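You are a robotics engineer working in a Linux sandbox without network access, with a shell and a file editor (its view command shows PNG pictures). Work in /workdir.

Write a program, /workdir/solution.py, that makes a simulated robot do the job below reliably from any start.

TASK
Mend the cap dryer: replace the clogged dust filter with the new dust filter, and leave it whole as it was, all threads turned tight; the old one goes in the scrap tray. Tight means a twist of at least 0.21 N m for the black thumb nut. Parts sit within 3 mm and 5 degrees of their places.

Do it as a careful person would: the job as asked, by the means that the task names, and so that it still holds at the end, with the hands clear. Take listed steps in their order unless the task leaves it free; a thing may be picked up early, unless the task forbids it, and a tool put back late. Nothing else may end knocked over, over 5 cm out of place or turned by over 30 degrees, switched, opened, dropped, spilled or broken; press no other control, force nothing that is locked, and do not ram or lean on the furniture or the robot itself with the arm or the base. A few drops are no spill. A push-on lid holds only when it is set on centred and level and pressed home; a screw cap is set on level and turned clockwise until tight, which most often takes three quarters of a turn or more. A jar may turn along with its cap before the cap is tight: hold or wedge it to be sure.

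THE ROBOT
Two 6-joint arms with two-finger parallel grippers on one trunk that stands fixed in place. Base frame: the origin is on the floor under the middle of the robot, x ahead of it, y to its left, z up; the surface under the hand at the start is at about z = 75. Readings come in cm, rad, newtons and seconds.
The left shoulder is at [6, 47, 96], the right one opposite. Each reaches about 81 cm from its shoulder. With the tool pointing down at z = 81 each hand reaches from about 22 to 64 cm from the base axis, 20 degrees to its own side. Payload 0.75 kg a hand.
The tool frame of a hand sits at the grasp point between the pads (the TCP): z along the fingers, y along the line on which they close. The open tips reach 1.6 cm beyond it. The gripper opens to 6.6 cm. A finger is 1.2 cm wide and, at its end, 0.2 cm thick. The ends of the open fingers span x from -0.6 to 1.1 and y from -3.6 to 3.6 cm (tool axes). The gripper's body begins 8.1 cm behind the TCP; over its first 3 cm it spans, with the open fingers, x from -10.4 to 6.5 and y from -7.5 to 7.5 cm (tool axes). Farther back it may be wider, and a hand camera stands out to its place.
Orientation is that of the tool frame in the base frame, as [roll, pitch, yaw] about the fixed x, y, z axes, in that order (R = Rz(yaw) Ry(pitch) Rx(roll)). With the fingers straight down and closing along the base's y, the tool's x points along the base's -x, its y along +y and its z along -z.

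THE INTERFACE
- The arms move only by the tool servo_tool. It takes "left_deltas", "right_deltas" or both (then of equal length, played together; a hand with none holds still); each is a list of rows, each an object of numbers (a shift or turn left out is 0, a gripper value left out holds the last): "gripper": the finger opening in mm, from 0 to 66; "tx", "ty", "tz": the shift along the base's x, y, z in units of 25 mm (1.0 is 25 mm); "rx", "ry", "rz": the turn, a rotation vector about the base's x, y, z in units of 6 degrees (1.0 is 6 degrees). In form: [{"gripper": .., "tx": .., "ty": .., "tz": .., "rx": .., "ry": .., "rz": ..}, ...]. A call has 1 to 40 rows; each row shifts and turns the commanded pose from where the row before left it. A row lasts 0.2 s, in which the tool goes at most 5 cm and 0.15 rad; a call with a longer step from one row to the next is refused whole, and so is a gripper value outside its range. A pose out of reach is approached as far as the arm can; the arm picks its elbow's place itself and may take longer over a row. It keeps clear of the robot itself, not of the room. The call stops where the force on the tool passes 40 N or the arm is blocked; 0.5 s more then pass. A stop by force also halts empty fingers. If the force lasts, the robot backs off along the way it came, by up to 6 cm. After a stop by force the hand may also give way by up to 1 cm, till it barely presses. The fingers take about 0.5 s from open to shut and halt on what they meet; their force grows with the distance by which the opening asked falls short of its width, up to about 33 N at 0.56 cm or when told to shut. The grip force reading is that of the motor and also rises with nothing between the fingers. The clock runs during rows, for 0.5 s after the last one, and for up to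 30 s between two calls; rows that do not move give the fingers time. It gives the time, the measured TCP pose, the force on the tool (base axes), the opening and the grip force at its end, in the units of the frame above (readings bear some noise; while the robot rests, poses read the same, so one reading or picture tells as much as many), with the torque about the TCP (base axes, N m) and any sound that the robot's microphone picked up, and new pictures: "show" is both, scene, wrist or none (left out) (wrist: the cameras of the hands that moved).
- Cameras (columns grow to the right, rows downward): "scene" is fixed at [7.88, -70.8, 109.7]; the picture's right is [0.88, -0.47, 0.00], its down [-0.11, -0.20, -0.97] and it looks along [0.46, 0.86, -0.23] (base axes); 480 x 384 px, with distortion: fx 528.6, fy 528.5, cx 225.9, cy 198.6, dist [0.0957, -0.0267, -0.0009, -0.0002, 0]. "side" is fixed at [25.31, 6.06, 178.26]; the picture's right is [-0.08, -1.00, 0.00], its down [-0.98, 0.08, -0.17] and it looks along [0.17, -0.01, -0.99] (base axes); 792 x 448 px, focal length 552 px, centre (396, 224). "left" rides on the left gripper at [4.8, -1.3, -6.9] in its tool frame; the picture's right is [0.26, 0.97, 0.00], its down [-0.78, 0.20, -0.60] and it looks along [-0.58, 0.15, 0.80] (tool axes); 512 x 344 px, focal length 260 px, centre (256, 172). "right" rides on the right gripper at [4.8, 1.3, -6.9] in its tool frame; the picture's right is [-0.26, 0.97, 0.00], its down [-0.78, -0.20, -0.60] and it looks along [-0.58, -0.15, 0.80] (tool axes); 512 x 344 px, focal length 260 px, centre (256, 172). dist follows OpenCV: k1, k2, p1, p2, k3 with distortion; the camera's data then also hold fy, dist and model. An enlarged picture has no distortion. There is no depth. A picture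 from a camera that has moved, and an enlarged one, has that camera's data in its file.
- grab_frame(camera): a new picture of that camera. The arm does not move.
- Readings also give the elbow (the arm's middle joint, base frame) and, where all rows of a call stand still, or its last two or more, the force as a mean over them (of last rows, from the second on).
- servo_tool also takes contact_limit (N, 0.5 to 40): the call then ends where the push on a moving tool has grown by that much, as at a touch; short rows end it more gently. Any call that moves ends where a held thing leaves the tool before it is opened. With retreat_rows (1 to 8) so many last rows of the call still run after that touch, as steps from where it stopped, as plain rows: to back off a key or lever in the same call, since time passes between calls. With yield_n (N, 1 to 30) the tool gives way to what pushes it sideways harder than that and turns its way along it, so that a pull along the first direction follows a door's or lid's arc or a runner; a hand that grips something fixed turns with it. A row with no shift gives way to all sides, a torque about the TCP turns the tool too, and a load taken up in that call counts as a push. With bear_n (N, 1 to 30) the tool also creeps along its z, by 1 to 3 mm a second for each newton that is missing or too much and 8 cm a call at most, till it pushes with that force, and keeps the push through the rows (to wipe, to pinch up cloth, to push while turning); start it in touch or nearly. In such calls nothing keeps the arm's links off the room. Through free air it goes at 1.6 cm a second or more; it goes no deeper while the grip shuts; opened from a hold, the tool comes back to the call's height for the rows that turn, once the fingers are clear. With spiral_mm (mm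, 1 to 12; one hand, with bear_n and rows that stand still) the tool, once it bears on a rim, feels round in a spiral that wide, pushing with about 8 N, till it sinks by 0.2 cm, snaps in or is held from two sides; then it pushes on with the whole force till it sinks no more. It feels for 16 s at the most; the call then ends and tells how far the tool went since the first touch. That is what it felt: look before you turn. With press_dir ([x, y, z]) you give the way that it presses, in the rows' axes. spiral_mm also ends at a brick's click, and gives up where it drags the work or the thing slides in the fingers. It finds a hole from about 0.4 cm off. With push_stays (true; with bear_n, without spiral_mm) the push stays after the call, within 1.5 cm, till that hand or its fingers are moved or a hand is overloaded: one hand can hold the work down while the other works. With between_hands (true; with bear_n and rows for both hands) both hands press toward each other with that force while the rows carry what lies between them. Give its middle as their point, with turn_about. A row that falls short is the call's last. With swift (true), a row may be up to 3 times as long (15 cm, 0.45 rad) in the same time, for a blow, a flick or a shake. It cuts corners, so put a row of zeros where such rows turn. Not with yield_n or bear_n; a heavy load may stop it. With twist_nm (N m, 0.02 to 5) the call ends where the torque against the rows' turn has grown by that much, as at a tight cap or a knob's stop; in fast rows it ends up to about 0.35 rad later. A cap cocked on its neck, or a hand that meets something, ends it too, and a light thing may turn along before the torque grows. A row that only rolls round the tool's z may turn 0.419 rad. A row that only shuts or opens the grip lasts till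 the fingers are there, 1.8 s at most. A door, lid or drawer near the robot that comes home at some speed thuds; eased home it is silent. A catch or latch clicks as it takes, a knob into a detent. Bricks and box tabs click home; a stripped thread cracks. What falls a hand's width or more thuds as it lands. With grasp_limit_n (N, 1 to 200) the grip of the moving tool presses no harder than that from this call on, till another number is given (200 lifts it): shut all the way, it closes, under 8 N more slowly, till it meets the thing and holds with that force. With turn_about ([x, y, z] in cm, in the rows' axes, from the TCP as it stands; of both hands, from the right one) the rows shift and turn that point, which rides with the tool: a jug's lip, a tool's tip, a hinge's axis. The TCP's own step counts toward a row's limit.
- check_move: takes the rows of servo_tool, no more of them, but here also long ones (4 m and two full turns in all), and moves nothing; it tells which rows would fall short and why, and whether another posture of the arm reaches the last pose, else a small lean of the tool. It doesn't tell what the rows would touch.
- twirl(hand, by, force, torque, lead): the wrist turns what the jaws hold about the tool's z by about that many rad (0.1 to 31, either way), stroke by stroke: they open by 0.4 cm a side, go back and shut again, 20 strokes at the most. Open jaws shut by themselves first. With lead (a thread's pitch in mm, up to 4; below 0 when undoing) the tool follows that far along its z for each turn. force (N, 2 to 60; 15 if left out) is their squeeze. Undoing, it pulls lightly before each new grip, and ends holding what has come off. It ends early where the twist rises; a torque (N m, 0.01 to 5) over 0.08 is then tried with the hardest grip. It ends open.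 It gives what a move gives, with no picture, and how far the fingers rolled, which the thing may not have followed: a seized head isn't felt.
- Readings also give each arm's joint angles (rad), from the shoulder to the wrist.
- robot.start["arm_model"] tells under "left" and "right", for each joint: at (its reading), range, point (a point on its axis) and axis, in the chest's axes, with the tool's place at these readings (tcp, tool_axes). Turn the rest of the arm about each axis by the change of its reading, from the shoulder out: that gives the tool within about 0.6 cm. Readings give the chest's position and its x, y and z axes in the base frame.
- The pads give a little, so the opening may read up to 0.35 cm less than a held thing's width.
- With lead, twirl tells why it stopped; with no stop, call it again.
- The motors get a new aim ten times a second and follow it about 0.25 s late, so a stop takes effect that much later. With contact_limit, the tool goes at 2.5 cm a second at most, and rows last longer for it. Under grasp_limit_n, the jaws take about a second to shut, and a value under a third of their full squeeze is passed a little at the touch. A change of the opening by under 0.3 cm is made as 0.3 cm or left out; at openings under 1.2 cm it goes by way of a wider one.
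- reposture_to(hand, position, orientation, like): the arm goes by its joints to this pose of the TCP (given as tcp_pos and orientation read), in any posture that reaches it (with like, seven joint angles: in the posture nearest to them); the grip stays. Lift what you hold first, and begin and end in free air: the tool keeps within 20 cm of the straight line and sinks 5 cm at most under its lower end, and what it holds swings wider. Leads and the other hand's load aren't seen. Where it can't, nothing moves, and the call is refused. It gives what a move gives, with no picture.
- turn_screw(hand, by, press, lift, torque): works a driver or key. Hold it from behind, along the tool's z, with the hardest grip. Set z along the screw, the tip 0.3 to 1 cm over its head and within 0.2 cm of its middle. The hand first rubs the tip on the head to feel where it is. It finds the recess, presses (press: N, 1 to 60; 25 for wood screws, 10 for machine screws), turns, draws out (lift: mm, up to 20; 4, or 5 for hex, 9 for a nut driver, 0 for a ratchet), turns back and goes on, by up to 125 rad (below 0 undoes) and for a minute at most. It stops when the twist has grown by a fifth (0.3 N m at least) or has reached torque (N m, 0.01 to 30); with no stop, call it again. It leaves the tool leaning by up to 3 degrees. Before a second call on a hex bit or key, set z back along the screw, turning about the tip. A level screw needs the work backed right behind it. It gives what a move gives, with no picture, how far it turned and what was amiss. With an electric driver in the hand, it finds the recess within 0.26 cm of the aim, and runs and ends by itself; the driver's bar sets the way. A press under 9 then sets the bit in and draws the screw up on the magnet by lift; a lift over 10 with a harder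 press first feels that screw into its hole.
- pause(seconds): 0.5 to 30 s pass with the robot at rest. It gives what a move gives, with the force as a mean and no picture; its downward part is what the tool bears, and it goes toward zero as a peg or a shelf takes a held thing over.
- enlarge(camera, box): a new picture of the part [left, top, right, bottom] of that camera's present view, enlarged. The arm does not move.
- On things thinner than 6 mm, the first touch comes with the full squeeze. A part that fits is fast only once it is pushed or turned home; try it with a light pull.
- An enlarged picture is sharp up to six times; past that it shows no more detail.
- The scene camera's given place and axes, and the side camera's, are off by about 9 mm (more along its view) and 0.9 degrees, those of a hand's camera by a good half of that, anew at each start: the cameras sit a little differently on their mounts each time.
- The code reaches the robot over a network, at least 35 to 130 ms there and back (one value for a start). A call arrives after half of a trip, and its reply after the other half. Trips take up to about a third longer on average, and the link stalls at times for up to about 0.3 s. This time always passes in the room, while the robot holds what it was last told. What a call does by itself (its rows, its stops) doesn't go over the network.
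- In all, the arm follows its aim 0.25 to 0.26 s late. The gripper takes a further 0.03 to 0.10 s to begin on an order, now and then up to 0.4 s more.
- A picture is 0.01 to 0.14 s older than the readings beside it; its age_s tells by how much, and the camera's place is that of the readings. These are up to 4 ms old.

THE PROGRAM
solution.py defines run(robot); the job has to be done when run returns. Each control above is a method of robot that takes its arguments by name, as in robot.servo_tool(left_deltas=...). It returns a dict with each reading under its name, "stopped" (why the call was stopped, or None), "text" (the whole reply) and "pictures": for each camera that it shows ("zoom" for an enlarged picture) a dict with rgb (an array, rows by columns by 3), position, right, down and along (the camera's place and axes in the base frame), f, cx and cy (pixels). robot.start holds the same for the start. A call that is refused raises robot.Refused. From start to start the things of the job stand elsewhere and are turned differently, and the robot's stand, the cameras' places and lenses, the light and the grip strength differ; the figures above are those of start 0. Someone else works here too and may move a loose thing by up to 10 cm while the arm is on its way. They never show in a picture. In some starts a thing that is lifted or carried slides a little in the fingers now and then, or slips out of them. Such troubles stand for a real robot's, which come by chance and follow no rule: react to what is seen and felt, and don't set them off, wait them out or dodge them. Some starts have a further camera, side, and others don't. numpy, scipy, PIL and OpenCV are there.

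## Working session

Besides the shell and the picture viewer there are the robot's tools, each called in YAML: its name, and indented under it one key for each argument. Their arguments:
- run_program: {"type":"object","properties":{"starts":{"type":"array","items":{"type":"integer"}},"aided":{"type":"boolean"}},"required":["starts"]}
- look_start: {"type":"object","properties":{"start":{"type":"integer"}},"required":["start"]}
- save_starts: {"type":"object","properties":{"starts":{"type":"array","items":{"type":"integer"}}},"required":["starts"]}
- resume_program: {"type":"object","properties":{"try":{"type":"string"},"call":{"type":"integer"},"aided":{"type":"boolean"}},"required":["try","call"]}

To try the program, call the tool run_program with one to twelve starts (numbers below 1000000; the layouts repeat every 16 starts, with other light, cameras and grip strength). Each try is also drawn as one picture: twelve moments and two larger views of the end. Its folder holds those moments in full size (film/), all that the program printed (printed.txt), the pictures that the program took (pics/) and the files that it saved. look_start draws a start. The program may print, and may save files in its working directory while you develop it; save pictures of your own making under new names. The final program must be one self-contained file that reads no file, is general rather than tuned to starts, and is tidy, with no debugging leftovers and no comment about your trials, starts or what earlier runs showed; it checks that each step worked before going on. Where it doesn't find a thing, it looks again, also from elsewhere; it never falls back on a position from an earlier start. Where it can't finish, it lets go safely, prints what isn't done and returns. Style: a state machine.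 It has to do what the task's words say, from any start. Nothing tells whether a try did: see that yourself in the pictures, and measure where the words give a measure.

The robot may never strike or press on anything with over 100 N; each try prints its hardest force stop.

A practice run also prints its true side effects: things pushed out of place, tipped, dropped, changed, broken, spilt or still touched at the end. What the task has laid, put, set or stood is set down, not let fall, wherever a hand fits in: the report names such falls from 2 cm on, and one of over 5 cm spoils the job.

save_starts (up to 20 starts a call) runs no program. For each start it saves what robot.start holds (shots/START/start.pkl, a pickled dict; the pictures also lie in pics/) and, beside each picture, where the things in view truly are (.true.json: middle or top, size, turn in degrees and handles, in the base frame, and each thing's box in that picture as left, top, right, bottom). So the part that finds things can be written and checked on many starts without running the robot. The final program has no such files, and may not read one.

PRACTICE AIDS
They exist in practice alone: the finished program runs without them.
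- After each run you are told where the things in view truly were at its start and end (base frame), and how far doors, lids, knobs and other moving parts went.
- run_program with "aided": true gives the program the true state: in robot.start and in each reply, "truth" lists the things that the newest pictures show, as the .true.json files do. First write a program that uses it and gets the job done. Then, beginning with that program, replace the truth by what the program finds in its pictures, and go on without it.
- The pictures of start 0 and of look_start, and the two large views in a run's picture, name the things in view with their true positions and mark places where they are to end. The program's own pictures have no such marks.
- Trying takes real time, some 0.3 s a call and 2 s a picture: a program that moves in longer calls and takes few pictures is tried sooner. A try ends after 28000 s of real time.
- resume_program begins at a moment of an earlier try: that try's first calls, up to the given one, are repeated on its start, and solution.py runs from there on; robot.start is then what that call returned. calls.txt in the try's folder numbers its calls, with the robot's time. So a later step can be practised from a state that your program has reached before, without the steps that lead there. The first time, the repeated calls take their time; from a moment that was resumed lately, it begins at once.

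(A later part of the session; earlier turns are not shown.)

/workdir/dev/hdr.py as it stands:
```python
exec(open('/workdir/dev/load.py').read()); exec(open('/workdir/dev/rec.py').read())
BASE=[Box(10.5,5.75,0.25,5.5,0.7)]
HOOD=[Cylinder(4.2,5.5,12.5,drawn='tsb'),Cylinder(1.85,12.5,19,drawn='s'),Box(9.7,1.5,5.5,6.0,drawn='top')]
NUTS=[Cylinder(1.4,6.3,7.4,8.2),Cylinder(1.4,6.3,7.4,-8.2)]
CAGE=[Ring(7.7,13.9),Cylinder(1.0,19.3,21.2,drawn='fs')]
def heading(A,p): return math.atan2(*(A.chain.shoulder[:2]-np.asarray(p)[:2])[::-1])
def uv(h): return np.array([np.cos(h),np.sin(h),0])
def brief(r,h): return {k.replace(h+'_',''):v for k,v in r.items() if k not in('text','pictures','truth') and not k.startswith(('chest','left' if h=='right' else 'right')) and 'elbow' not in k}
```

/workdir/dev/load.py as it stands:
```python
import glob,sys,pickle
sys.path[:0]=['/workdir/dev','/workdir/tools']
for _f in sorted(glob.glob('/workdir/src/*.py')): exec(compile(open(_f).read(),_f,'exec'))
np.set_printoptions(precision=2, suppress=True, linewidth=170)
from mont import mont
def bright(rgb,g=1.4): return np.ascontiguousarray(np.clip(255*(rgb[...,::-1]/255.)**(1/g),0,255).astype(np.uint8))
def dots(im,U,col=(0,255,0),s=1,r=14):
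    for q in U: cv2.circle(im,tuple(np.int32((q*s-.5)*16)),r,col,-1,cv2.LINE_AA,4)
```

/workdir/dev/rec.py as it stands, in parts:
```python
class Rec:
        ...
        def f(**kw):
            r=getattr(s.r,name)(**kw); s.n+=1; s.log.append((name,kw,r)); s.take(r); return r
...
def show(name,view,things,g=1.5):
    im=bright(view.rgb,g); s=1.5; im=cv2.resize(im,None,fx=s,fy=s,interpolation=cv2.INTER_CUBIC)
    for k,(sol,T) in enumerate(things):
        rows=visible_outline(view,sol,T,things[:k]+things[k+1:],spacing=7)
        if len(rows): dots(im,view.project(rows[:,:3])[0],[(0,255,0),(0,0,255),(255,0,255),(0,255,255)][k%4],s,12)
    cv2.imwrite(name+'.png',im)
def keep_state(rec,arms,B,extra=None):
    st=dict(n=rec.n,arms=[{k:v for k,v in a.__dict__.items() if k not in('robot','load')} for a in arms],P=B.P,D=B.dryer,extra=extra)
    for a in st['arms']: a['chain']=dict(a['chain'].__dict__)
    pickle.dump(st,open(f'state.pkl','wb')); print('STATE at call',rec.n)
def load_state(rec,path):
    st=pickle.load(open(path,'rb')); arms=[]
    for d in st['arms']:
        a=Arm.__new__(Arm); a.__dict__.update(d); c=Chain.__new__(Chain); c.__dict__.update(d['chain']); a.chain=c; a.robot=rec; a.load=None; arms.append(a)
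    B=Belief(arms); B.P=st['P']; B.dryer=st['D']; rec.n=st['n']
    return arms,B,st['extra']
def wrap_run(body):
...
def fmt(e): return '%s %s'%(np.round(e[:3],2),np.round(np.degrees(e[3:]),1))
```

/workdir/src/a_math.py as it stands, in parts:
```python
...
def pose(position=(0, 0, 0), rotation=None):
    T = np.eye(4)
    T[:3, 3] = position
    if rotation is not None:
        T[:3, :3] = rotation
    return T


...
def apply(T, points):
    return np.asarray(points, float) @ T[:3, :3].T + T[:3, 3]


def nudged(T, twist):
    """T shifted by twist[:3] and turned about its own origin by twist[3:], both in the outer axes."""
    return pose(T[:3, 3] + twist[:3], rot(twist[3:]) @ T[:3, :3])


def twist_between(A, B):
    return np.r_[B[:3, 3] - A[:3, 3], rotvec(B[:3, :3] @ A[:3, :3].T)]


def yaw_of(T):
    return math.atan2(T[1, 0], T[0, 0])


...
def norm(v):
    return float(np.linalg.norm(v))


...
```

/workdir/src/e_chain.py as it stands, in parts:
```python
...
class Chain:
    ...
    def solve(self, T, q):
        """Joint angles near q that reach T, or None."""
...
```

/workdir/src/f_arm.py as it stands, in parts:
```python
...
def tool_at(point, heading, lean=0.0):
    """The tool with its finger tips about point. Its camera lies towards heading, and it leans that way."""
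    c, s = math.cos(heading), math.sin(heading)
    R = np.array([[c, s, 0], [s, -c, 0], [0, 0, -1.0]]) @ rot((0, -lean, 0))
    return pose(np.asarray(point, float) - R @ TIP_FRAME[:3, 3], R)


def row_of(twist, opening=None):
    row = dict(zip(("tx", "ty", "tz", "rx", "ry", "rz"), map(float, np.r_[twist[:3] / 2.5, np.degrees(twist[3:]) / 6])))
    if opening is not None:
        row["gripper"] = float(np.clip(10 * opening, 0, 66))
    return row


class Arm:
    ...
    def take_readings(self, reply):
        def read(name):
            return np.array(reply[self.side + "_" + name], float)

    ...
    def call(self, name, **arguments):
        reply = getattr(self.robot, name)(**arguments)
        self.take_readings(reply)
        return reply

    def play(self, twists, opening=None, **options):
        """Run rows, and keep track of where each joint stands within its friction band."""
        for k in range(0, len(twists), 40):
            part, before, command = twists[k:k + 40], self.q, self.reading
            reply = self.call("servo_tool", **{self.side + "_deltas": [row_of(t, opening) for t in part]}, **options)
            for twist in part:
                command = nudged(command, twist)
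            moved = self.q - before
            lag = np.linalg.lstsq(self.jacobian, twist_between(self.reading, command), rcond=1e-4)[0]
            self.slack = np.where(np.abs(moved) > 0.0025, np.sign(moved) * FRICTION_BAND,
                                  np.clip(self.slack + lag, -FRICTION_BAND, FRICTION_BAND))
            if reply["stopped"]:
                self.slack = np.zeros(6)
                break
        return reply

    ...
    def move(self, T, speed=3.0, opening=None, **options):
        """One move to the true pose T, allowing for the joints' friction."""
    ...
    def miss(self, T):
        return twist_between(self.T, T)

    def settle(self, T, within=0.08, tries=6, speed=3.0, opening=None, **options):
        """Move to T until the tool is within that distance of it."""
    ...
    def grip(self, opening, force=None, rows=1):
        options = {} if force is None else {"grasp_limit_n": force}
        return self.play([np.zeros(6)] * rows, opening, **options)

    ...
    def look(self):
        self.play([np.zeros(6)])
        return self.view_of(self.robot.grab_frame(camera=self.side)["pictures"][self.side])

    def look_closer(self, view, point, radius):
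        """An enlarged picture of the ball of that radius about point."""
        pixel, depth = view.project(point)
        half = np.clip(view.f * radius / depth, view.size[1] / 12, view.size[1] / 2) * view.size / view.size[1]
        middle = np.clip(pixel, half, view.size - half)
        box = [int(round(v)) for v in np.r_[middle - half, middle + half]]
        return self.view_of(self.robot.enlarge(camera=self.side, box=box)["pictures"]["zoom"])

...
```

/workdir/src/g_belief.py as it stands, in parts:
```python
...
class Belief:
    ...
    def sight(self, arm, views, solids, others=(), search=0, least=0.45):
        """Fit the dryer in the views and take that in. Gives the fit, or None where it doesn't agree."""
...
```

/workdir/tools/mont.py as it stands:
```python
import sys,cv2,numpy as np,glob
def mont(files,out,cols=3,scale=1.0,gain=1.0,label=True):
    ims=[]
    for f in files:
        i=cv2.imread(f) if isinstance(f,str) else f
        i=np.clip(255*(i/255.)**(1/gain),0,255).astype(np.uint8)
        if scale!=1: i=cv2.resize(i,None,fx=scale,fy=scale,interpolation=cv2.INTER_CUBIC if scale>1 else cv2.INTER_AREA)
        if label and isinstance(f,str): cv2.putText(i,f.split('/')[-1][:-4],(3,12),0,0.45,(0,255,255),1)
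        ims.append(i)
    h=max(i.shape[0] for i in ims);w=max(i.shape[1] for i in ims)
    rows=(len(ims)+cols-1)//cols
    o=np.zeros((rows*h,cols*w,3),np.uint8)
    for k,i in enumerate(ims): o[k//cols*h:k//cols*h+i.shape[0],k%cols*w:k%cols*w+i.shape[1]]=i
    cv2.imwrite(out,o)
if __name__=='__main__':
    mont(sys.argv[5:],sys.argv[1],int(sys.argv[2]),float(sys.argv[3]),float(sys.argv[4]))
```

```bash
cd /workdir; cat > /tmp/id.py <<'EOF'
exec(open('/workdir/dev/load.py').read())
log=pickle.load(open('runs/011_start4/log.pkl','rb'))
class Rb: start=log[0][2]
A=Arm(Rb,'left')
cmd=A.reading.copy()
for name,kw,r in log[1:]:
    for row in kw.get('left_deltas',[]):
        cmd=nudged(cmd,np.r_[2.5*np.array([row[k] for k in('tx','ty','tz')]),np.radians(6*np.array([row[k] for k in('rx','ry','rz')]))])
    q0=A.q.copy()
    A.take_readings(r)
    qc=A.chain.solve(cmd,A.q)
    print('%5.1f'%r['t'],'lag',np.round(1000*(qc-A.q),1),'dq',np.round(1000*(A.q-q0),1),A.force)
EOF
python3 /tmp/id.py
```

```text
  2.0 lag [  8.2   6.4 -15.2 -10.6   7.7  -1.1] dq [  55.4  329.9 -486.2    7.1  148.7 -692.8] [-8.2  8.5 -5.3]
  2.8 lag [ 8.6  2.4 -5.3 -9.5  3.8  2.1] dq [ 2.5  7.  -7.   2.   7.  -0.3] [-6.4  6.8 -3.4]
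  3.6 lag [ 7.   0.5 -0.9 -8.4  1.1  6.2] dq [ 4.6  5.  -1.5  2.   5.8 -1.2] [-3.8  4.2 -1. ]
  4.3 lag [ 7.9  0.2  0.2 -8.4 -0.5  5.8] dq [2.1 3.2 1.8 3.1 4.6 3.4] [-6.8  5.8 -2.3]
  5.1 lag [ 8.3  2.1  4.3 -7.5  0.6  6. ] dq [ 2.6  1.1 -1.1  2.1  1.9  2.8] [-1.8  2.9  0.5]
  5.8 lag [ 9.1 -0.8  6.7 -9.5 -3.9  6.1] dq [2.1 5.8 0.6 5.2 7.5 2.8] [-3.8  4.3 -0.9]
  6.6 lag [ 8.   3.6  4.1 -6.7  0.5  5.1] dq [ 4.1 -1.4  5.6  0.2 -1.3  4.1] [ 3.  -2.1  3.9]
  7.4 lag [10.1 -0.4  6.4 -8.9 -4.8  6.4] dq [0.9 6.9 0.7 5.2 8.3 1.6] [-3.1  3.6 -0.7]
  8.2 lag [ 6.2  1.8  3.8 -6.4 -2.   2.4] dq [6.9 0.9 5.5 0.6 0.4 6.9] [ 3.  -3.2  3.6]
  9.0 lag [ 7.4  3.9  1.  -5.6  0.7  3.5] dq [1.8 0.8 5.8 2.3 0.3 2. ] [-0.1  0.7  1.2]
 10.0 lag [ 8.5 -3.8  3.5 -8.1 -8.   3.6] dq [ 1.8 10.7  0.4  5.7 11.7  2.8] [-4.8  5.7 -1.9]
 10.8 lag [ 7.2 -0.2  0.7 -6.6 -2.5  2.3] dq [ 4.3 -0.5  5.8  1.5 -2.4  4.3] [-5.6  5.9 -2.2]
 11.5 lag [ 6.5  1.7  4.8 -5.  -1.4  1.4] dq [ 3.7  1.  -1.1  1.5  1.9  3.9] [-1.5  1.5  1.6]
 12.3 lag [  9.4   3.6   4.5 -11.2  -0.6   3. ] dq [0.2 1.1 3.3 9.3 2.3 1.3] [ 0.  -0.5  2.7]
 13.1 lag [ 6.8  5.4  1.1 -8.9  3.2  1.5] dq [ 5.5  1.2  6.3  0.7 -0.7  4.6] [ 1.4 -0.6  3.5]
 13.8 lag [ 6.8  5.4  0.4 -8.9  3.9  1.5] dq [-0.   0.   0.7 -0.  -0.7 -0. ] [ 1.3 -1.6  3.2]
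 14.6 lag [ 6.9  4.4  1.2 -9.1  2.1  0.5] dq [-0.1  1.  -0.8  0.2  1.7  1. ] [0.6 0.  3.2]
 15.4 lag [ 6.4  4.7 -0.9 -9.1  4.   0.2] dq [ 0.4 -0.3  2.1  0.  -1.8  0.3] [ 1.1 -0.4  3.8]
 16.1 lag [ 6.4  4.7 -1.6 -9.1  4.6  0.2] dq [-0.   0.   0.7 -0.  -0.7 -0. ] [ 0.3 -0.8  2.6]
 16.9 lag [ 6.3  5.  -2.4 -9.1  5.2  0.1] dq [ 0.1 -0.3  0.8  0.  -0.5  0.1] [ 0.3 -0.5  2.5]
 17.7 lag [  4.6   0.2  -2.7 -11.1  -2.7   0.1] dq [-0.3  2.9 -1.7 -0.   5.9 -2. ] [-8.3  9.4 -3.7]
 18.4 lag [ 2.3 -2.2 -4.1 -9.3 -5.1 -2.7] dq [ 0.3  0.3 -0.7 -3.9  0.4  0.8] [-6.5  5.8 -1.6]
 19.2 lag [  2.2  -3.5  -7.4 -11.1  -2.6  -3.6] dq [-1.9 -0.7  1.4 -0.3 -4.7 -1.1] [-5.3  4.3 -2.6]
 20.0 lag [  2.8  -5.7  -1.1 -13.6  -5.7  -3.2] dq [-2.5  0.3 -8.3  0.5  1.1 -2.4] [-6.9  5.6 -3.1]
 20.7 lag [  4.2  -7.6  -3.2 -16.1  -6.   -0.8] dq [-3.4 -0.2  0.2  0.4 -1.8 -4.4] [-2.7  2.3 -1. ]
 21.5 lag [  2.4  -9.2  -6.8 -11.   -0.9  -2.5] dq [-0.2 -0.4  1.6 -7.1 -7.1 -0.3] [ 0.3 -1.6  0.3]
 22.3 lag [  1.3 -13.   -1.8 -13.   -6.2  -4.7] dq [-0.9  1.8 -7.  -0.   3.2  0.2] [-6.1  4.6 -4.9]
 23.0 lag [  2.2 -13.5  -5.7 -12.5   1.1  -3.2] dq [-2.9 -1.5  2.  -2.6 -9.4 -3.5] [ 5.8 -6.4  2.1]
 23.8 lag [  2.  -15.6  -7.  -14.3   0.5  -3.4] dq [-1.7  0.1 -0.7 -0.2 -1.4 -1.8] [-1.6  0.5 -3.7]
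 24.6 lag [  3.5 -17.2  -8.6 -15.   -1.5  -1.7] dq [-3.5 -0.4 -0.4 -1.4 -0.  -3.7] [ 3.  -2.  -0.8]
 25.3 lag [  3.6 -20.4  -2.2 -14.7  -5.8  -1.5] dq [-2.   1.2 -8.4 -2.3  2.2 -2.2] [-2.3  1.5 -4.3]
 26.1 lag [  2.5 -20.4  -5.6 -14.8  -4.5  -4.2] dq [-1.  -2.1  1.4 -2.  -3.3  0.7] [ 0.  -0.6 -4.3]
 26.9 lag [  2.7 -23.    2.9 -14.5  -9.5  -3.9] dq [ -2.2   0.6 -10.5  -2.3   2.9  -2.3] [-2.2  1.2 -4.7]
 27.6 lag [  4.  -24.4   0.7 -15.3 -10.   -2.5] dq [-3.2 -0.6  0.2 -1.3 -1.5 -3.4] [-2.3 -0.5 -3.1]
 28.4 lag [  3.4 -26.   -0.5 -14.4  -3.4   6.4] dq [ -1.4  -0.3  -0.7  -2.9  -8.7 -10.9] [ 6.7 -6.8 -0.4]
 29.2 lag [  4.4 -27.7  -1.3 -16.4  -5.    5.4] dq [-3.  -0.4 -1.2 -0.1 -0.4 -1. ] [ 1.8 -3.  -3.8]
 29.9 lag [  1.9 -27.8  -2.4  -9.5  -5.8   3.7] dq [ 0.5 -1.9 -1.  -9.  -1.2 -0.3] [ 2.2 -1.6 -4.7]
 30.8 lag [  4.8 -28.1   0.5 -13.3  -9.4   4.4] dq [-4.8 -1.7 -4.8  1.8  1.6 -2.6] [ 1.5 -1.7 -3.9]
 31.6 lag [  2.5 -23.7  -1.2 -11.4  -4.1   2.6] dq [ 0.2 -6.4 -0.3 -4.  -7.3 -0.2] [ 6.6 -6.9 -0.3]
 32.3 lag [  2.4 -26.2   2.7 -13.3  -8.6   3.5] dq [-1.9  0.5 -5.9 -0.1  2.4 -2.8] [-0.9 -0.1 -5.1]
 33.2 lag [  2.2 -27.2   4.  -10.4  -8.8   0.7] dq [-1.8 -1.  -3.2 -4.9 -1.8  0.8] [ 4.6 -3.9 -2.1]
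 34.0 lag [  5.2 -24.6   3.3 -12.4  -6.7   3.7] dq [-5.  -4.6 -1.3 -0.1 -4.1 -5. ] [ 8.6 -7.2  1.4]
 39.5 lag [  5.8 -21.6   1.8 -12.4  -4.3   4.4] dq [-0.6 -3.1  1.5  0.  -2.4 -0.6] [ 3.8 -3.6 -1.2]
 40.3 lag [  5.8 -21.6   2.5 -12.4  -5.    4.4] dq [-0.   0.  -0.7  0.   0.7  0. ] [ 3.4 -3.5 -1.1]
 41.1 lag [  7.5 -19.6   4.8 -10.4  -3.3   6. ] dq [ 0.3  0.  -0.3  0.   0.3  0.3] [10.5 -9.8  3. ]
 41.8 lag [  6.1 -17.1   0.2  -8.4   0.8   2.7] dq [ 3.3 -0.5  6.6  0.1 -2.1  5.3] [ 9.  -7.2  1.6]
 42.6 lag [  7.8 -15.5   2.9 -11.4   2.6   4. ] dq [ 0.3  0.5 -0.7  5.   0.2  0.7] [ 5.1 -3.4  0. ]
 43.4 lag [  5.4 -13.5   5.   -9.5   1.4   2.5] dq [ 4.4 -0.1 -0.1  0.1  3.2  3.5] [ 4.6 -3.5  0.8]
 44.1 lag [  6.5 -11.4   4.5  -8.5   1.9   2.6] dq [ 0.9 -0.1  2.6  1.1  1.5  2. ] [ 7.8 -7.2  3.5]
 44.9 lag [  7.5  -9.1   3.8 -12.5   1.4   3. ] dq [ 1.  -0.3  2.6  6.1  2.6  1.5] [ 4.7 -4.7  1.7]
 45.6 lag [  5.9  -6.9   5.6 -10.5   1.3   3.4] dq [ 3.6 -0.2  0.1  0.1  2.1  1.6] [ 3.9 -3.9  1.3]
 46.4 lag [  7.2  -3.3   5.  -10.6  -0.5   3.4] dq [ 0.7 -1.5  2.6  2.1  3.9  2. ] [-0.3  0.7 -0.7]
 47.2 lag [  8.6  -3.6  10.4 -10.7  -1.7   4.4] dq [ 0.6  2.2 -3.3  2.1  3.2  0.9] [-0.2  0.2  1.6]
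 48.0 lag [ 4.  -0.3  9.2 -8.9 -0.6  1.8] dq [ 6.5 -1.3  3.1  0.3  1.   4.6] [-1.2  0.3  1.8]
 48.7 lag [ 5.3  1.8  2.  -7.1  1.6  1.1] dq [ 0.8 -0.1  9.1  0.3 -0.1  2.8] [ 2.8 -2.5  4.9]
 49.5 lag [ 7.1  1.9  3.1 -7.1  1.4  3.6] dq [ 0.2  1.9  0.9  2.   2.2 -0.6] [ 0.9 -0.5  3. ]
 50.3 lag [ 6.4  3.3 -3.6 -6.4  5.9  0.9] dq [ 2.7  0.6  8.7  1.4 -2.4  4.8] [-2.9  2.8 -0.1]
 51.0 lag [ 4.7  3.6 -1.5 -4.7  5.5  0.1] dq [ 3.7  1.7 -0.2  0.3  2.4  2.8] [-1.2  1.4  1. ]
 51.8 lag [ 6.9 -1.2 -2.2 -7.  -1.9  1.6] dq [-0.2  6.7  2.7  4.4  9.4  0.5] [-6.3  5.9 -2.5]
 52.6 lag [ 5.5 -0.6  2.  -5.3 -0.6  0.1] dq [ 3.4  1.4 -2.3  0.3  0.7  3.4] [-2.3  3.4  0.6]
 53.3 lag [ 7.  -0.2  5.4 -4.4 -0.4  1.5] dq [ 0.4  1.6 -1.4  1.1  1.8  0.6] [ 0.4 -0.2  2. ]
 54.1 lag [ 7.4  3.1 -0.9 -3.7  3.9  0.9] dq [ 1.5 -1.3  8.4  1.4 -2.2  2.6] [ 0.8 -1.7  3.4]
 54.9 lag [ 7.4  1.3  0.3 -9.9  3.6  1.9] dq [2.  3.8 0.6 8.2 2.3 0.9] [-3.4  3.7 -0.6]
 55.6 lag [ 6.   0.6  2.  -8.5 -0.1  0.2] dq [3.4 2.7 0.4 0.7 5.8 3.7] [-4.8  4.6 -1. ]
 56.4 lag [ 7.8  1.3  4.2 -8.6  1.   1.7] dq [ 0.2  1.3 -0.2  2.1  0.8  0.4] [ 0.  -0.9  2.8]
 57.2 lag [ 7.2  4.4  0.7 -7.   2.6  1.1] dq [ 2.6 -1.1  5.5  0.5  0.5  2.6] [-0.6  1.1  0.6]
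```

```bash
cd /workdir; cat > /tmp/id.py <<'EOF'
exec(open('/workdir/dev/load.py').read())
log=pickle.load(open('runs/011_start4/log.pkl','rb'))
class Rb: start=log[0][2]
A=Arm(Rb,'left')
cmd=A.reading.copy(); p0=None
for name,kw,r in log[1:]:
    for row in kw.get('left_deltas',[]):
        cmd=nudged(cmd,np.r_[2.5*np.array([row[k] for k in('tx','ty','tz')]),np.radians(6*np.array([row[k] for k in('rx','ry','rz')]))])
    A.take_readings(r)
    q=np.array(r['left_joint angles'])[MOVING]*1000
    if p0 is None: p0=q
    print('%5.1f'%r['t'],np.int32(np.round(q-p0)),np.round(10*twist_between(cmd,A.reading)[:3],1),np.round(1000*twist_between(cmd,A.reading)[3:],0))
    p0=q
print(log[5][2]['text'])
EOF
python3 /tmp/id.py
```

```text
  2.0 [0 0 0 0 0 0] [-0.   2.4 -1.5] [-7.  8.  9.]
  2.8 [ 2  7 -7  1  9  0] [ 1.2  1.8 -0.4] [-8.  6.  6.]
  3.6 [ 5  3  0  2  5 -1] [1.2 1.1 0.1] [-7.  5.  0.]
  4.3 [ 2  5 -2  4  7  3] [1.4 1.5 0.2] [-6.  6.  2.]
  5.1 [2 2 0 1 0 2] [2.2 1.2 2.2] [-10.   0.   2.]
  5.8 [3 4 2 6 7 3] [2.  1.3 1.7] [-9.  5.  2.]
  6.6 [4 0 3 0 0 4] [2.2 1.3 2.9] [-11.  -1.   3.]
  7.4 [0 7 2 5 9 1] [2.3 1.9 1.8] [-8.  5.  3.]
  8.2 [ 7  0  7  2 -2  6] [1.3 1.  2. ] [-7.  2.  3.]
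  9.0 [2 0 5 1 0 3] [1.7 1.5 2.1] [-8.  0.  4.]
 10.0 [ 3 12  0  6 12  4] [ 1.2  2.1 -0.5] [-0. 12.  5.]
 10.8 [4 0 3 1 0 3] [1.2 1.6 0.2] [-3.  6.  5.]
 11.5 [3 0 0 2 2 4] [1.9 1.  2.2] [-7. -0.  5.]
 12.3 [0 2 6 9 0 1] [2. 1. 3.] [-14.   3.   6.]
 13.1 [5 0 7 2 0 6] [1.4 0.5 2.8] [-13.  -0.   6.]
 13.8 [0 0 0 0 0 0] [1.4 0.5 2.6] [-13.  -0.   6.]
 14.6 [0 1 0 0 0 0] [1.3 0.6 2.4] [-12.   1.   7.]
 15.4 [0 0 0 0 0 0] [1.1 0.5 1.9] [-12.   1.   7.]
 16.1 [ 0  0  0  0 -2  0] [1.1 0.5 1.7] [-12.   1.   7.]
 16.9 [2 0 1 0 0 0] [1.  0.5 1.6] [-12.   1.   7.]
 17.7 [ 0  2 -1  0  6  0] [-0.8  0.7 -0.5] [-4. 12.  4.]
 18.4 [ 0  0  0 -4  0  0] [-1.8  0.7 -1.9] [ 2. 14.  5.]
 19.2 [-3  0  0  0 -4 -2] [-2.1  0.5 -3.5] [ 2. 17.  6.]
 20.0 [-2  0 -7  0  0 -2] [-1.8 -0.2 -2.7] [-0. 18.  6.]
 20.7 [-4  0  0  0 -2 -3] [-1.9  0.1 -4.1] [ 1. 23.  5.]
 21.5 [ 0  0  0 -7 -5 -2] [-1.5 -0.  -6. ] [ 4. 20.  5.]
 22.3 [ 0  0 -4  0  0  0] [-2.1 -0.7 -6.3] [ 6. 24.  6.]
 23.0 [-3  0  0 -3 -7 -4] [-1.2 -0.9 -7.8] [ 4. 21.  5.]
 23.8 [-2  0  0  0 -1 -1] [-1.7 -1.  -9.1] [ 6. 26.  5.]
 24.6 [-3  0 -2 -2  0 -2] [ -1.7  -0.2 -10.3] [ 9. 30.  5.]
 25.3 [-2  0 -5 -2  0 -2] [ -1.2  -0.6 -10. ] [10. 31.  5.]
 26.1 [-2  0 -1 -2  0 -2] [ -1.8  -0.6 -10.9] [11. 32.  6.]
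 26.9 [-2  0 -9 -1  0 -1] [-1.2 -1.1 -9.7] [10. 31.  6.]
 27.6 [-3 -2 -2 -2  0 -4] [ -1.2  -0.5 -11. ] [13. 35.  6.]
 28.4 [ 0  0  0 -4 -9 -9] [ -0.4  -1.4 -12.3] [10. 32. -3.]
 29.2 [-4  0  0  0  0 -3] [ -0.5  -1.1 -13.2] [11. 36. -2.]
 29.9 [ 0  0 -3 -8  0  0] [ -0.6  -0.8 -13.6] [18. 33. -2.]
 30.8 [-5 -3 -4  0  0 -3] [ -0.3  -0.3 -12.9] [16. 36. -0.]
 31.6 [ 0 -5  0 -2 -7  0] [ -0.4  -1.1 -11.5] [12. 29. -1.]
 32.3 [-2 -2 -5  0  0  0] [ -0.7  -1.5 -11.5] [12. 32. -2.]
 33.2 [-1  0 -4 -5  2 -2] [ -0.1  -1.3 -11.6] [14. 30.  1.]
 34.0 [-6 -4 -1  0 -6 -5] [  0.7  -0.7 -10.6] [10. 29.  1.]
 39.5 [ 0 -3  0  0  0  0] [ 0.9 -0.5 -9.6] [ 7. 26.  1.]
 40.3 [0 0 0 0 0 0] [ 0.9 -0.5 -9.4] [ 7. 26.  1.]
 41.1 [ 0  0  0  0 -1  0] [ 2.2 -0.  -7.8] [ 5. 20.  1.]
 41.8 [ 4  0  7  0 -2  5] [ 1.8 -0.1 -8. ] [ 5. 17.  3.]
 42.6 [0 0 0 5 0 0] [ 2.5 -0.4 -6.5] [-1. 15.  3.]
 43.4 [ 5 -2  0  0  3  5] [ 2.  -1.  -4.8] [-2. 12.  2.]
 44.1 [0 0 1 0 0 0] [ 2.4 -0.4 -4. ] [-3.  9.  4.]
 44.9 [2 0 2 7 4 2] [ 1.9 -0.3 -3.1] [-6. 12.  4.]
 45.6 [3 0 2 0 3 3] [ 1.7 -0.7 -1.6] [-8.  7.  2.]
 46.4 [0 0 0 2 6 2] [ 1.6  0.2 -0.1] [-9.  7.  3.]
 47.2 [2 0 0 1 0 0] [2.6 0.1 1.4] [-11.   4.   4.]
 48.0 [7 0 0 0 3 5] [ 1.3 -1.   2.6] [-12.   0.   2.]
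 48.7 [0 2 9 0 0 2] [1.2 0.3 1.4] [-9.  1.  4.]
 49.5 [0 0 3 4 0 0] [1.9 0.8 1.8] [-10.   0.   3.]
 50.3 [ 2  0  9  0 -2  3] [1.4 1.  0.5] [-9.  1.  5.]
 51.0 [3 2 0 2 2 4] [1.3 0.4 1.2] [-9. -2.  5.]
 51.8 [ 0  8  0  5 11  2] [ 0.7  1.8 -1.1] [-1.  9.  5.]
 52.6 [4 0 0 0 0 1] [1.3 0.8 0.4] [-4.  3.  5.]
 53.3 [0 0 0 0 0 2] [2.4 0.9 1.5] [-7. -0.  5.]
 54.1 [3 0 7 2 0 2] [2.2 1.6 1.1] [-7. -2.  7.]
 54.9 [0 6 0 8 1 0] [1.6 0.5 0.7] [-11.   3.   6.]
 55.6 [4 1 0 0 7 5] [1.  0.5 0.9] [-8.  4.  6.]
 56.4 [2 2 0 2 0 0] [2.1 0.6 1.8] [-11.   2.   6.]
 57.2 [1 0 3 0 2 4] [1.7 1.  2.2] [-11.  -0.   6.]
t: 5.1
left_tcp_pos: [39.64, 14.43, 102.57]
left_orientation: [-3.124, -0.035, 2.381]
left_contact_force: [-1.8, 2.9, 0.5]
left_moment: [0.01, -0.21, -0.05]
left_gripper_width: 6.6
left_finger_force: 0.0
left_joint angles: [0.761, 0.417, 0.0, 1.105, 0.017, 1.656, 0.002]
left_elbow: [18.71, 34.91, 121.0]
right_tcp_pos: [28.54, -4.54, 106.76]
right_orientation: [-3.129, -0.009, -3.136]
right_contact_force: [2.8, 1.7, 2.9]
right_moment: [-0.12, 0.18, 0.04]
right_gripper_width: 6.6
right_finger_force: 0.1
right_joint angles: [1.082, 0.483, 0.0, 0.855, 0.002, 1.82, 1.077]
right_elbow: [15.0, -29.99, 119.79]
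left joints allow a turn about the tool's z of: [2.967, -2.967]
chest position: [-0.01, 0.02, 95.97]
chest axes: [[1.0, 0.0, 0.0], [0.0, 1.0, 0.0], [0.0, 0.0, 1.0]]
```

```bash
cd /workdir; sed -i 's/^FRICTION_BAND = np.array(\[.*\])/FRICTION_BAND = np.array([0.0015, 0.009, 0.002, 0.001, 0.0015, 0.001])/' src/f_arm.py; grep -n FRICTION_BAND src/f_arm.py | head -1
cat >> dev/hdr.py <<'EOF'
def tr(rec,name,near=None):
    ts=rec.truth.get(name,[])
    if near is not None: ts=sorted(ts,key=lambda t:norm(np.array(t['centre'][:2])-near[:2]))[:1]
    return [(t['centre'],t['yaw'],t['tilt']) for t in ts]
def snap(rec,name,cam='scene',box=None):
    r=rec.enlarge(camera=cam,box=box) if box else rec.grab_frame(camera=cam)
    cv2.imwrite(name+'.png',bright(r['pictures']['zoom' if box else cam]['rgb'],1.6))
EOF
cat > solution.py <<'EOF'
exec(open('/workdir/dev/hdr.py').read())
def body(rec):
    arms,B,_=load_state(rec,'/workdir/runs/010_start4/state.pkl'); L,R=arms
    M=BASE+HOOD+NUTS
    L.move(tool_at(L.tips+16*UP,heading(L,L.tips)))
    hd=yaw_of(B.dryer); lean=np.radians(-9)
    def at(z,turn=0):
        T=tool_at(apply(B.dryer,(-8.2,0,z)),hd,lean); T=T@pose((0.27,0,0))
        return T@pose((0,0,0),rot((0,0,turn)))
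    L.move(at(24),opening=4.0); L.settle(at(12))
    v=L.look(); f=B.sight(L,[v],M,search=10); print(f and (f.share,f.count),np.degrees(L.offsets),B.dryer[:3,3]); show('a0',v,[(M,B.dryer)])
    for z in (9,7.6,7.0,6.7,6.7,6.7):
        r=L.move(at(z)); print(z,fmt(L.miss(at(z))),L.force,L.moment,r['stopped'])
    v=L.look(); show('a1',v,[(M,B.dryer)]); snap(rec,'s0','scene',[130,110,330,270])
    print(r['text'])
    keep_state(rec,arms,B)
    nut=apply(B.dryer,(-8.2,0,7))
    def spin(a,n=None,**kw):
        n=n or math.ceil(abs(a)/0.2)
        return L.play([np.r_[0,0,0,L.reading[:3,2]*a/n]]*n,**kw)
    L.grip(0,40); print('grip',L.opening,L.squeeze,L.force,L.moment)
    for i in range(8):
        r=spin(-0.07); print('turn',np.degrees(L.q[5]),L.opening,L.force,L.moment,r['stopped'])
    v=L.look(); show('a2',v,[(M,B.dryer)]); print(tr(rec,'black thumb nut',nut),tr(rec,'dryer base'))
    L.grip(3.8); spin(0.56+0.6); snap(rec,'s1','scene',[130,110,330,270])
    for i in range(6):
        L.grip(0,10); o=L.opening
        r=spin(-1.2); print('stroke',o,L.opening,L.force,L.moment,r['stopped'],fmt(L.miss(at(6.7,-.6))))
        L.grip(3.8); v=L.look(); show(f'b{i}',v,[(M,B.dryer)]); print(tr(rec,'black thumb nut',nut),tr(rec,'dryer base'))
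        if i==0: snap(rec,'s2','scene',[130,110,330,270])
        spin(1.2)
run=wrap_run(body)
EOF
```

```text
3:FRICTION_BAND = np.array([0.0015, 0.009, 0.002, 0.001, 0.0015, 0.001])   # how far each joint trails its command
```

resume_program:
  try: "010_start4"
  call: 75
  aided: true

```text
start 4: the program ran to its end; ended at 203 s after 70 calls; force stops 0; side effects: none; picture: runs/012_start4/film.png
truly, at the start (base frame, cm): dryer base middle [34.0, 10.4, 81.5], turned -103.0 degrees; dust filter middle [29.4, 32.5, 77.0], turned 156.0 degrees; air hood middle [34.0, 10.4, 88.0], turned -103.0 degrees; dome cage middle [34.0, 10.4, 93.1], turned -103.0 degrees; black thumb nut middle [35.9, 18.4, 82.5], turned -103.0 degrees; black thumb nut middle [32.2, 2.4, 82.5], turned -103.0 degrees; dryer scrap top [46.4, -11.9, 76.2], turned -90.0 degrees; cap dryer board middle [36.6, 12.6, 75.4], turned -90.0 degrees; scrap tray middle [46.4, -11.9, 77.0], turned -90.0 degrees; cap dryer leaflet middle [70.8, 7.0, 88.3], turned -91.0 degrees; box lid middle [51.3, 60.8, 85.0], turned -88.0 degrees
truly, at the end (base frame, cm): dryer base middle [33.9, 10.5, 81.5], turned -102.0 degrees; dust filter middle [29.4, 32.5, 77.0], turned 156.0 degrees; air hood middle [33.9, 10.5, 88.0], turned -102.0 degrees; dome cage middle [44.8, 32.3, 79.7], turned -11.0 degrees; black thumb nut middle [35.6, 18.6, 82.6], turned -25.0 degrees; black thumb nut middle [32.2, 2.5, 82.5], turned -102.0 degrees; dryer scrap top [46.4, -11.9, 76.2], turned -90.0 degrees; cap dryer board middle [36.6, 12.7, 75.4], turned -90.0 degrees; scrap tray middle [46.4, -11.9, 77.0], turned -90.0 degrees; cap brush middle [45.9, -32.8, 76.6], turned -62.0 degrees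; cap dryer leaflet middle [70.8, 7.0, 88.3], turned -91.0 degrees; lint roller roll middle [47.2, -50.7, 77.6], turned to 0.0 degrees (shut 0.0, open 360.0); lint roller middle [46.5, -55.8, 77.6], turned 82.0 degrees; baseball cap middle [54.4, 60.4, 82.4], its own corners [[41.5, 68.4, 78.8], [41.5, 54.1, 77.7], [62.3, 53.0, 81.0], [62.0, 66.6, 83.2]], 71% lying open; baseball cap middle [52.2, 61.4, 79.9], its own corners [[37.3, 68.0, 76.5], [38.3, 53.0, 76.3], [59.3, 53.8, 76.5], [65.0, 70.7, 81.2]], 68% lying open; box lid middle [51.3, 60.8, 85.0], turned -88.0 degrees
truly, parts that move: lint roller roll turns from 0 (shut) to 360 (open) degrees: 0 at the start, 0 to 0 on the way, 0 at the end
```

```bash
cd /workdir; d=$(ls -d runs/* | tail -1); echo $d; cat $d/log.txt; python3 tools/mont.py v/m.png 3 0.8 1.0 $d/a0.png $d/a1.png $d/b0.png $d/s0.png $d/s1.png $d/s2.png
```

```text
runs/012_start4
(0.7835820895522388, 105) [-0.04 -0.03  0.27  1.93  0.2   1.57] [33.56 10.01 75.71]
9 [-0.1  -0.07 -0.42] [ 0.   0.5 -0.1] [ 1.3 -0.9  3.6] [ 0.23  0.16 -0.06] None
7.6 [ 0.05 -0.11  0.04] [ 0.2 -0.2  0. ] [ 1.4 -1.   3.4] [ 0.21  0.14 -0.1 ] None
7.0 [ 0.12 -0.    0.08] [-0.3 -0.2  0.1] [-1.1  0.3  3.8] [0.1  0.29 0.03] None
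6.7 [-0.03  0.02 -0.  ] [ 0.  -0.   0.2] [-0.7  1.   3.2] [ 0.22  0.14 -0.08] None
6.7 [-0.15  0.08  0.02] [ 0.2  0.2 -0.2] [ 4.8 -4.9 -1.3] [ 0.14  0.05 -0.05] None
6.7 [-0.07  0.04  0.05] [ 0.1  0.2 -0.3] [ 5.8 -5.7 -3.9] [-0.04 -0.24 -0.02] None
t: 149.8
left_tcp_pos: [35.98, 18.42, 83.87]
left_orientation: [-3.115, -0.136, -1.846]
left_contact_force: [5.8, -5.7, -3.9]
left_moment: [-0.04, -0.24, -0.02]
left_gripper_width: 3.99
left_finger_force: 0.0
left_joint angles: [0.707, 0.356, 0.0, 1.874, 0.154, 0.836, 1.904]
left_elbow: [18.2, 36.6, 122.01]
right_tcp_pos: [28.0, -30.42, 106.91]
right_orientation: [3.126, 0.003, 3.14]
right_contact_force: [-0.2, -0.1, -0.2]
right_moment: [0.01, 0.0, -0.04]
right_gripper_width: 6.6
right_finger_force: 0.1
right_joint angles: [0.639, -0.283, 0.0, 1.84, 0.01, 1.574, 0.639]
right_elbow: [3.91, -48.61, 126.5]
left joints allow a turn about the tool's z of: [4.887, -1.047]
chest position: [-0.01, 0.02, 95.97]
chest axes: [[1.0, 0.0, 0.0], [0.0, 1.0, 0.0], [0.0, 0.0, 1.0]]
STATE at call 94
grip 2.67 33.4 [ 6.4 -5.8 -0.3] [-0.07  0.26  0.03]
turn 112.11321601915314 2.67 [ 7.5 -6.3  0.7] [-0.1  -0.15 -0.09] None
turn 116.00164854156176 2.71 [ 6.  -4.5 -0.1] [ 0.04 -0.31 -0.13] None
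turn 120.44046632203653 2.71 [ 7.5 -5.4 -0.9] [-0.08 -0.23 -0.03] None
turn 124.76533689129353 2.71 [ 6.7 -4.9 -0.2] [ 0.   -0.32 -0.01] None
turn 128.3974660181839 2.71 [ 3.1 -3.6 -0.9] [ 0.07 -0.53 -0.05] None
turn 132.6312649802493 2.71 [ 5.1 -4.2  0.1] [ 0.04 -0.39 -0.01] None
turn 136.9130704587659 2.71 [ 4.2 -3.7  0.3] [-0.02 -0.52  0.01] None
turn 140.98161954685062 2.71 [ 3.5 -3.   0.1] [-0.09 -0.71 -0.04] None
[([35.9, 18.4, 82.5], -72.0, 0)] [([34.0, 10.4, 81.5], -103.0, 0)]
stroke 2.57 2.57 [-2.5  2.1 -0.2] [-0.13 -0.24  0.02] None [ 0.15  0.05 -0.42] [-1.  -0.3  0.5]
[([35.7, 18.5, 82.5], -2.0, 0)] [([34.0, 10.5, 81.5], -102.0, 0)]
stroke 2.74 2.74 [-4.9  4.1 -0.7] [-0.25 -0.28  0.04] None [ 0.14  0.02 -0.51] [-1.8 -0.7  0.7]
[([35.7, 18.5, 82.5], 63.0, 0)] [([34.0, 10.5, 81.5], -102.0, 0)]
stroke 2.54 2.54 [-6.8  5.5  2.1] [-0.19 -0.21  0.1 ] None [ 0.15  0.02 -0.58] [-2.7 -1.8  1. ]
[([35.7, 18.5, 82.6], 132.0, 0)] [([33.9, 10.5, 81.5], -102.0, 0)]
stroke 2.74 2.74 [-5.6  5.1 -0.6] [-0.18 -0.34  0.03] None [ 0.19  0.07 -0.51] [-3.4 -2.5  1.3]
[([35.6, 18.5, 82.6], -162.0, 0)] [([33.9, 10.5, 81.5], -102.0, 0)]
stroke 2.54 2.57 [-5.6  4.9  0.1] [-0.16 -0.26 -0.01] None [ 0.22 -0.05 -0.49] [-4.3 -3.3  1.6]
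[([35.6, 18.5, 82.6], -93.0, 0)] [([33.9, 10.5, 81.5], -102.0, 0)]
stroke 2.74 2.77 [-4.1  3.8 -0.7] [-0.22 -0.32  0.03] None [ 0.18  0.06 -0.47] [-4.8 -3.4  1.5]
[([35.6, 18.6, 82.6], -25.0, 0)] [([33.9, 10.5, 81.5], -102.0, 0)]
```

View /workdir/v/m.png

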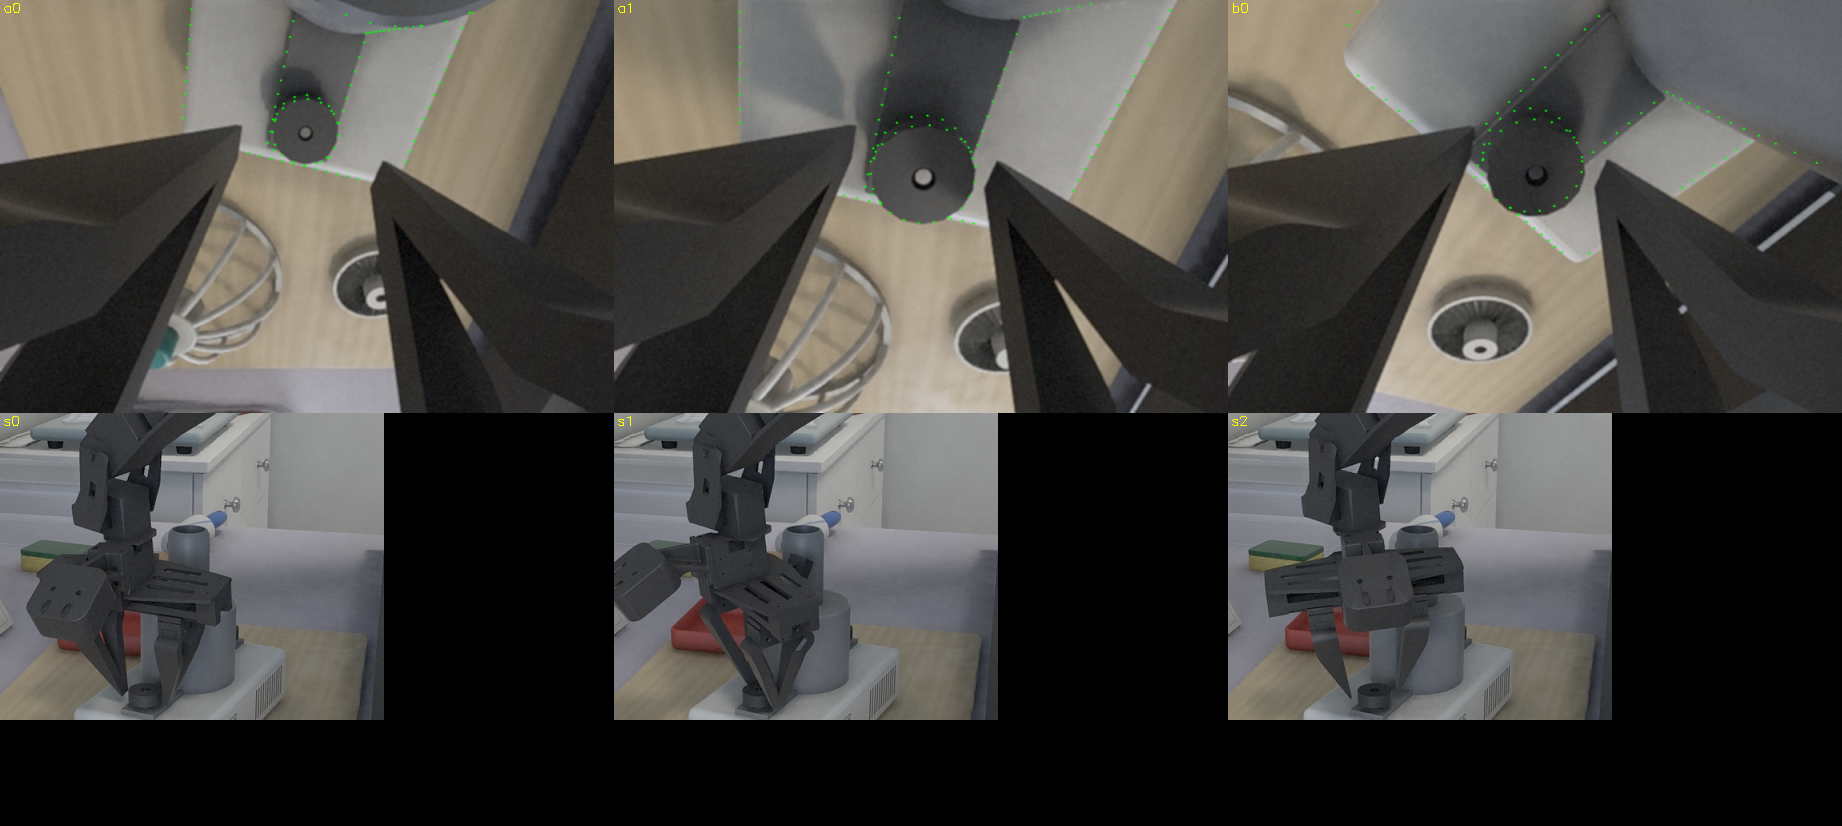

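```bash
cd /workdir; cat > solution.py <<'EOF'
exec(open('/workdir/dev/hdr.py').read())
def body(rec):
    arms,B,_=load_state(rec,'/workdir/runs/010_start4/state.pkl'); L,R=arms
    M=BASE+HOOD+NUTS
    L.move(tool_at(L.tips+16*UP,heading(L,L.tips)))
    lean=np.radians(-8)
    def at(z,turn=0):
        T=tool_at(apply(B.dryer,(-8.2,0,z)),yaw_of(B.dryer),lean); T=T@pose((0.27,0,0))
        return T@pose((0,0,0),rot((0,0,turn)))
    L.move(at(24),opening=4.0); L.settle(at(12))
    v=L.look(); f=B.sight(L,[v],M,search=10)
    for z in (9,7.6,7.0,6.7,6.7): r=L.move(at(z))
    nut=apply(B.dryer,(-8.2,0,7))
    def strokes(n,a,force):
        ax=L.reading[:3,2]; k=math.ceil(abs(a)/0.35); Z=np.zeros(6)
        rows=[]
        for i in range(n):
            rows+=[row_of(Z,0)]+[row_of(np.r_[0,0,0,ax*a/k])]*k+[row_of(Z),row_of(Z,3.7)]+[row_of(np.r_[0,0,0,-ax*a/k])]*k+[row_of(Z)]
        return L.call('servo_tool',left_deltas=rows,grasp_limit_n=force)
    def report(i):
        v=L.look(); z=L.look_closer(v,nut,2.2); show(f'b{i}',z,[(BASE,B.dryer)],2); print('%.0f'%rec.t,i,tr(rec,'black thumb nut',nut),tr(rec,'dryer base'),fmt(L.miss(at(6.7,.65))))
    L.move(at(6.7,0.65)); r=strokes(1,-0.4,40); print(r['stopped'])
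    for i in range(22):
        L.settle(at(6.7+min(i*0.045,0.8),0.65),0.15,3)
        r=strokes(3,-1.3,8); print(r['stopped']); report(i)
        if i==10: keep_state(rec,arms,B)
run=wrap_run(body)
EOF
```

```text
(no output)
```

resume_program:
  try: "010_start4"
  call: 75
  aided: true

```text
start 4: the program ran to its end; ended at 507 s after 147 calls; force stops 0; side effects: none; picture: runs/013_start4/film.png
truly, at the start (base frame, cm): dryer base middle [34.0, 10.4, 81.5], turned -103.0 degrees; dust filter middle [29.4, 32.5, 77.0], turned 156.0 degrees; air hood middle [34.0, 10.4, 88.0], turned -103.0 degrees; dome cage middle [34.0, 10.4, 93.1], turned -103.0 degrees; black thumb nut middle [35.9, 18.4, 82.5], turned -103.0 degrees; black thumb nut middle [32.2, 2.4, 82.5], turned -103.0 degrees; dryer scrap top [46.4, -11.9, 76.2], turned -90.0 degrees; cap dryer board middle [36.6, 12.6, 75.4], turned -90.0 degrees; scrap tray middle [46.4, -11.9, 77.0], turned -90.0 degrees; cap dryer leaflet middle [70.8, 7.0, 88.3], turned -91.0 degrees; box lid middle [51.3, 60.8, 85.0], turned -88.0 degrees
truly, at the end (base frame, cm): dryer base middle [36.2, 10.4, 81.5], turned -115.0 degrees; dust filter middle [30.3, 32.3, 77.0], turned 156.0 degrees; filter guard middle [36.3, 10.3, 86.6], turned -113.0 degrees; air hood middle [36.2, 10.4, 88.0], turned -115.0 degrees; dome cage middle [45.7, 32.0, 79.7], turned -12.0 degrees; black thumb nut middle [39.7, 17.8, 83.0], turned 5.0 degrees; black thumb nut middle [32.8, 2.9, 82.5], turned -115.0 degrees; dryer scrap top [46.8, -12.3, 76.2], turned -91.0 degrees; cap dryer board middle [37.3, 12.4, 75.4], turned -91.0 degrees; scrap tray middle [46.8, -12.3, 77.0], turned -91.0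 degrees; cap dryer leaflet middle [70.8, 7.0, 88.3], turned -91.0 degrees; cap brush middle [45.9, -32.8, 76.6], turned -62.0 degrees; lint roller roll middle [47.2, -50.7, 77.6], turned to 0.0 degrees (shut 0.0, open 360.0); lint roller middle [46.5, -55.8, 77.6], turned 82.0 degrees
truly, parts that move: lint roller roll turns from 0 (shut) to 360 (open) degrees: 0 at the start, 0 to 0 on the way, 0 at the end
```

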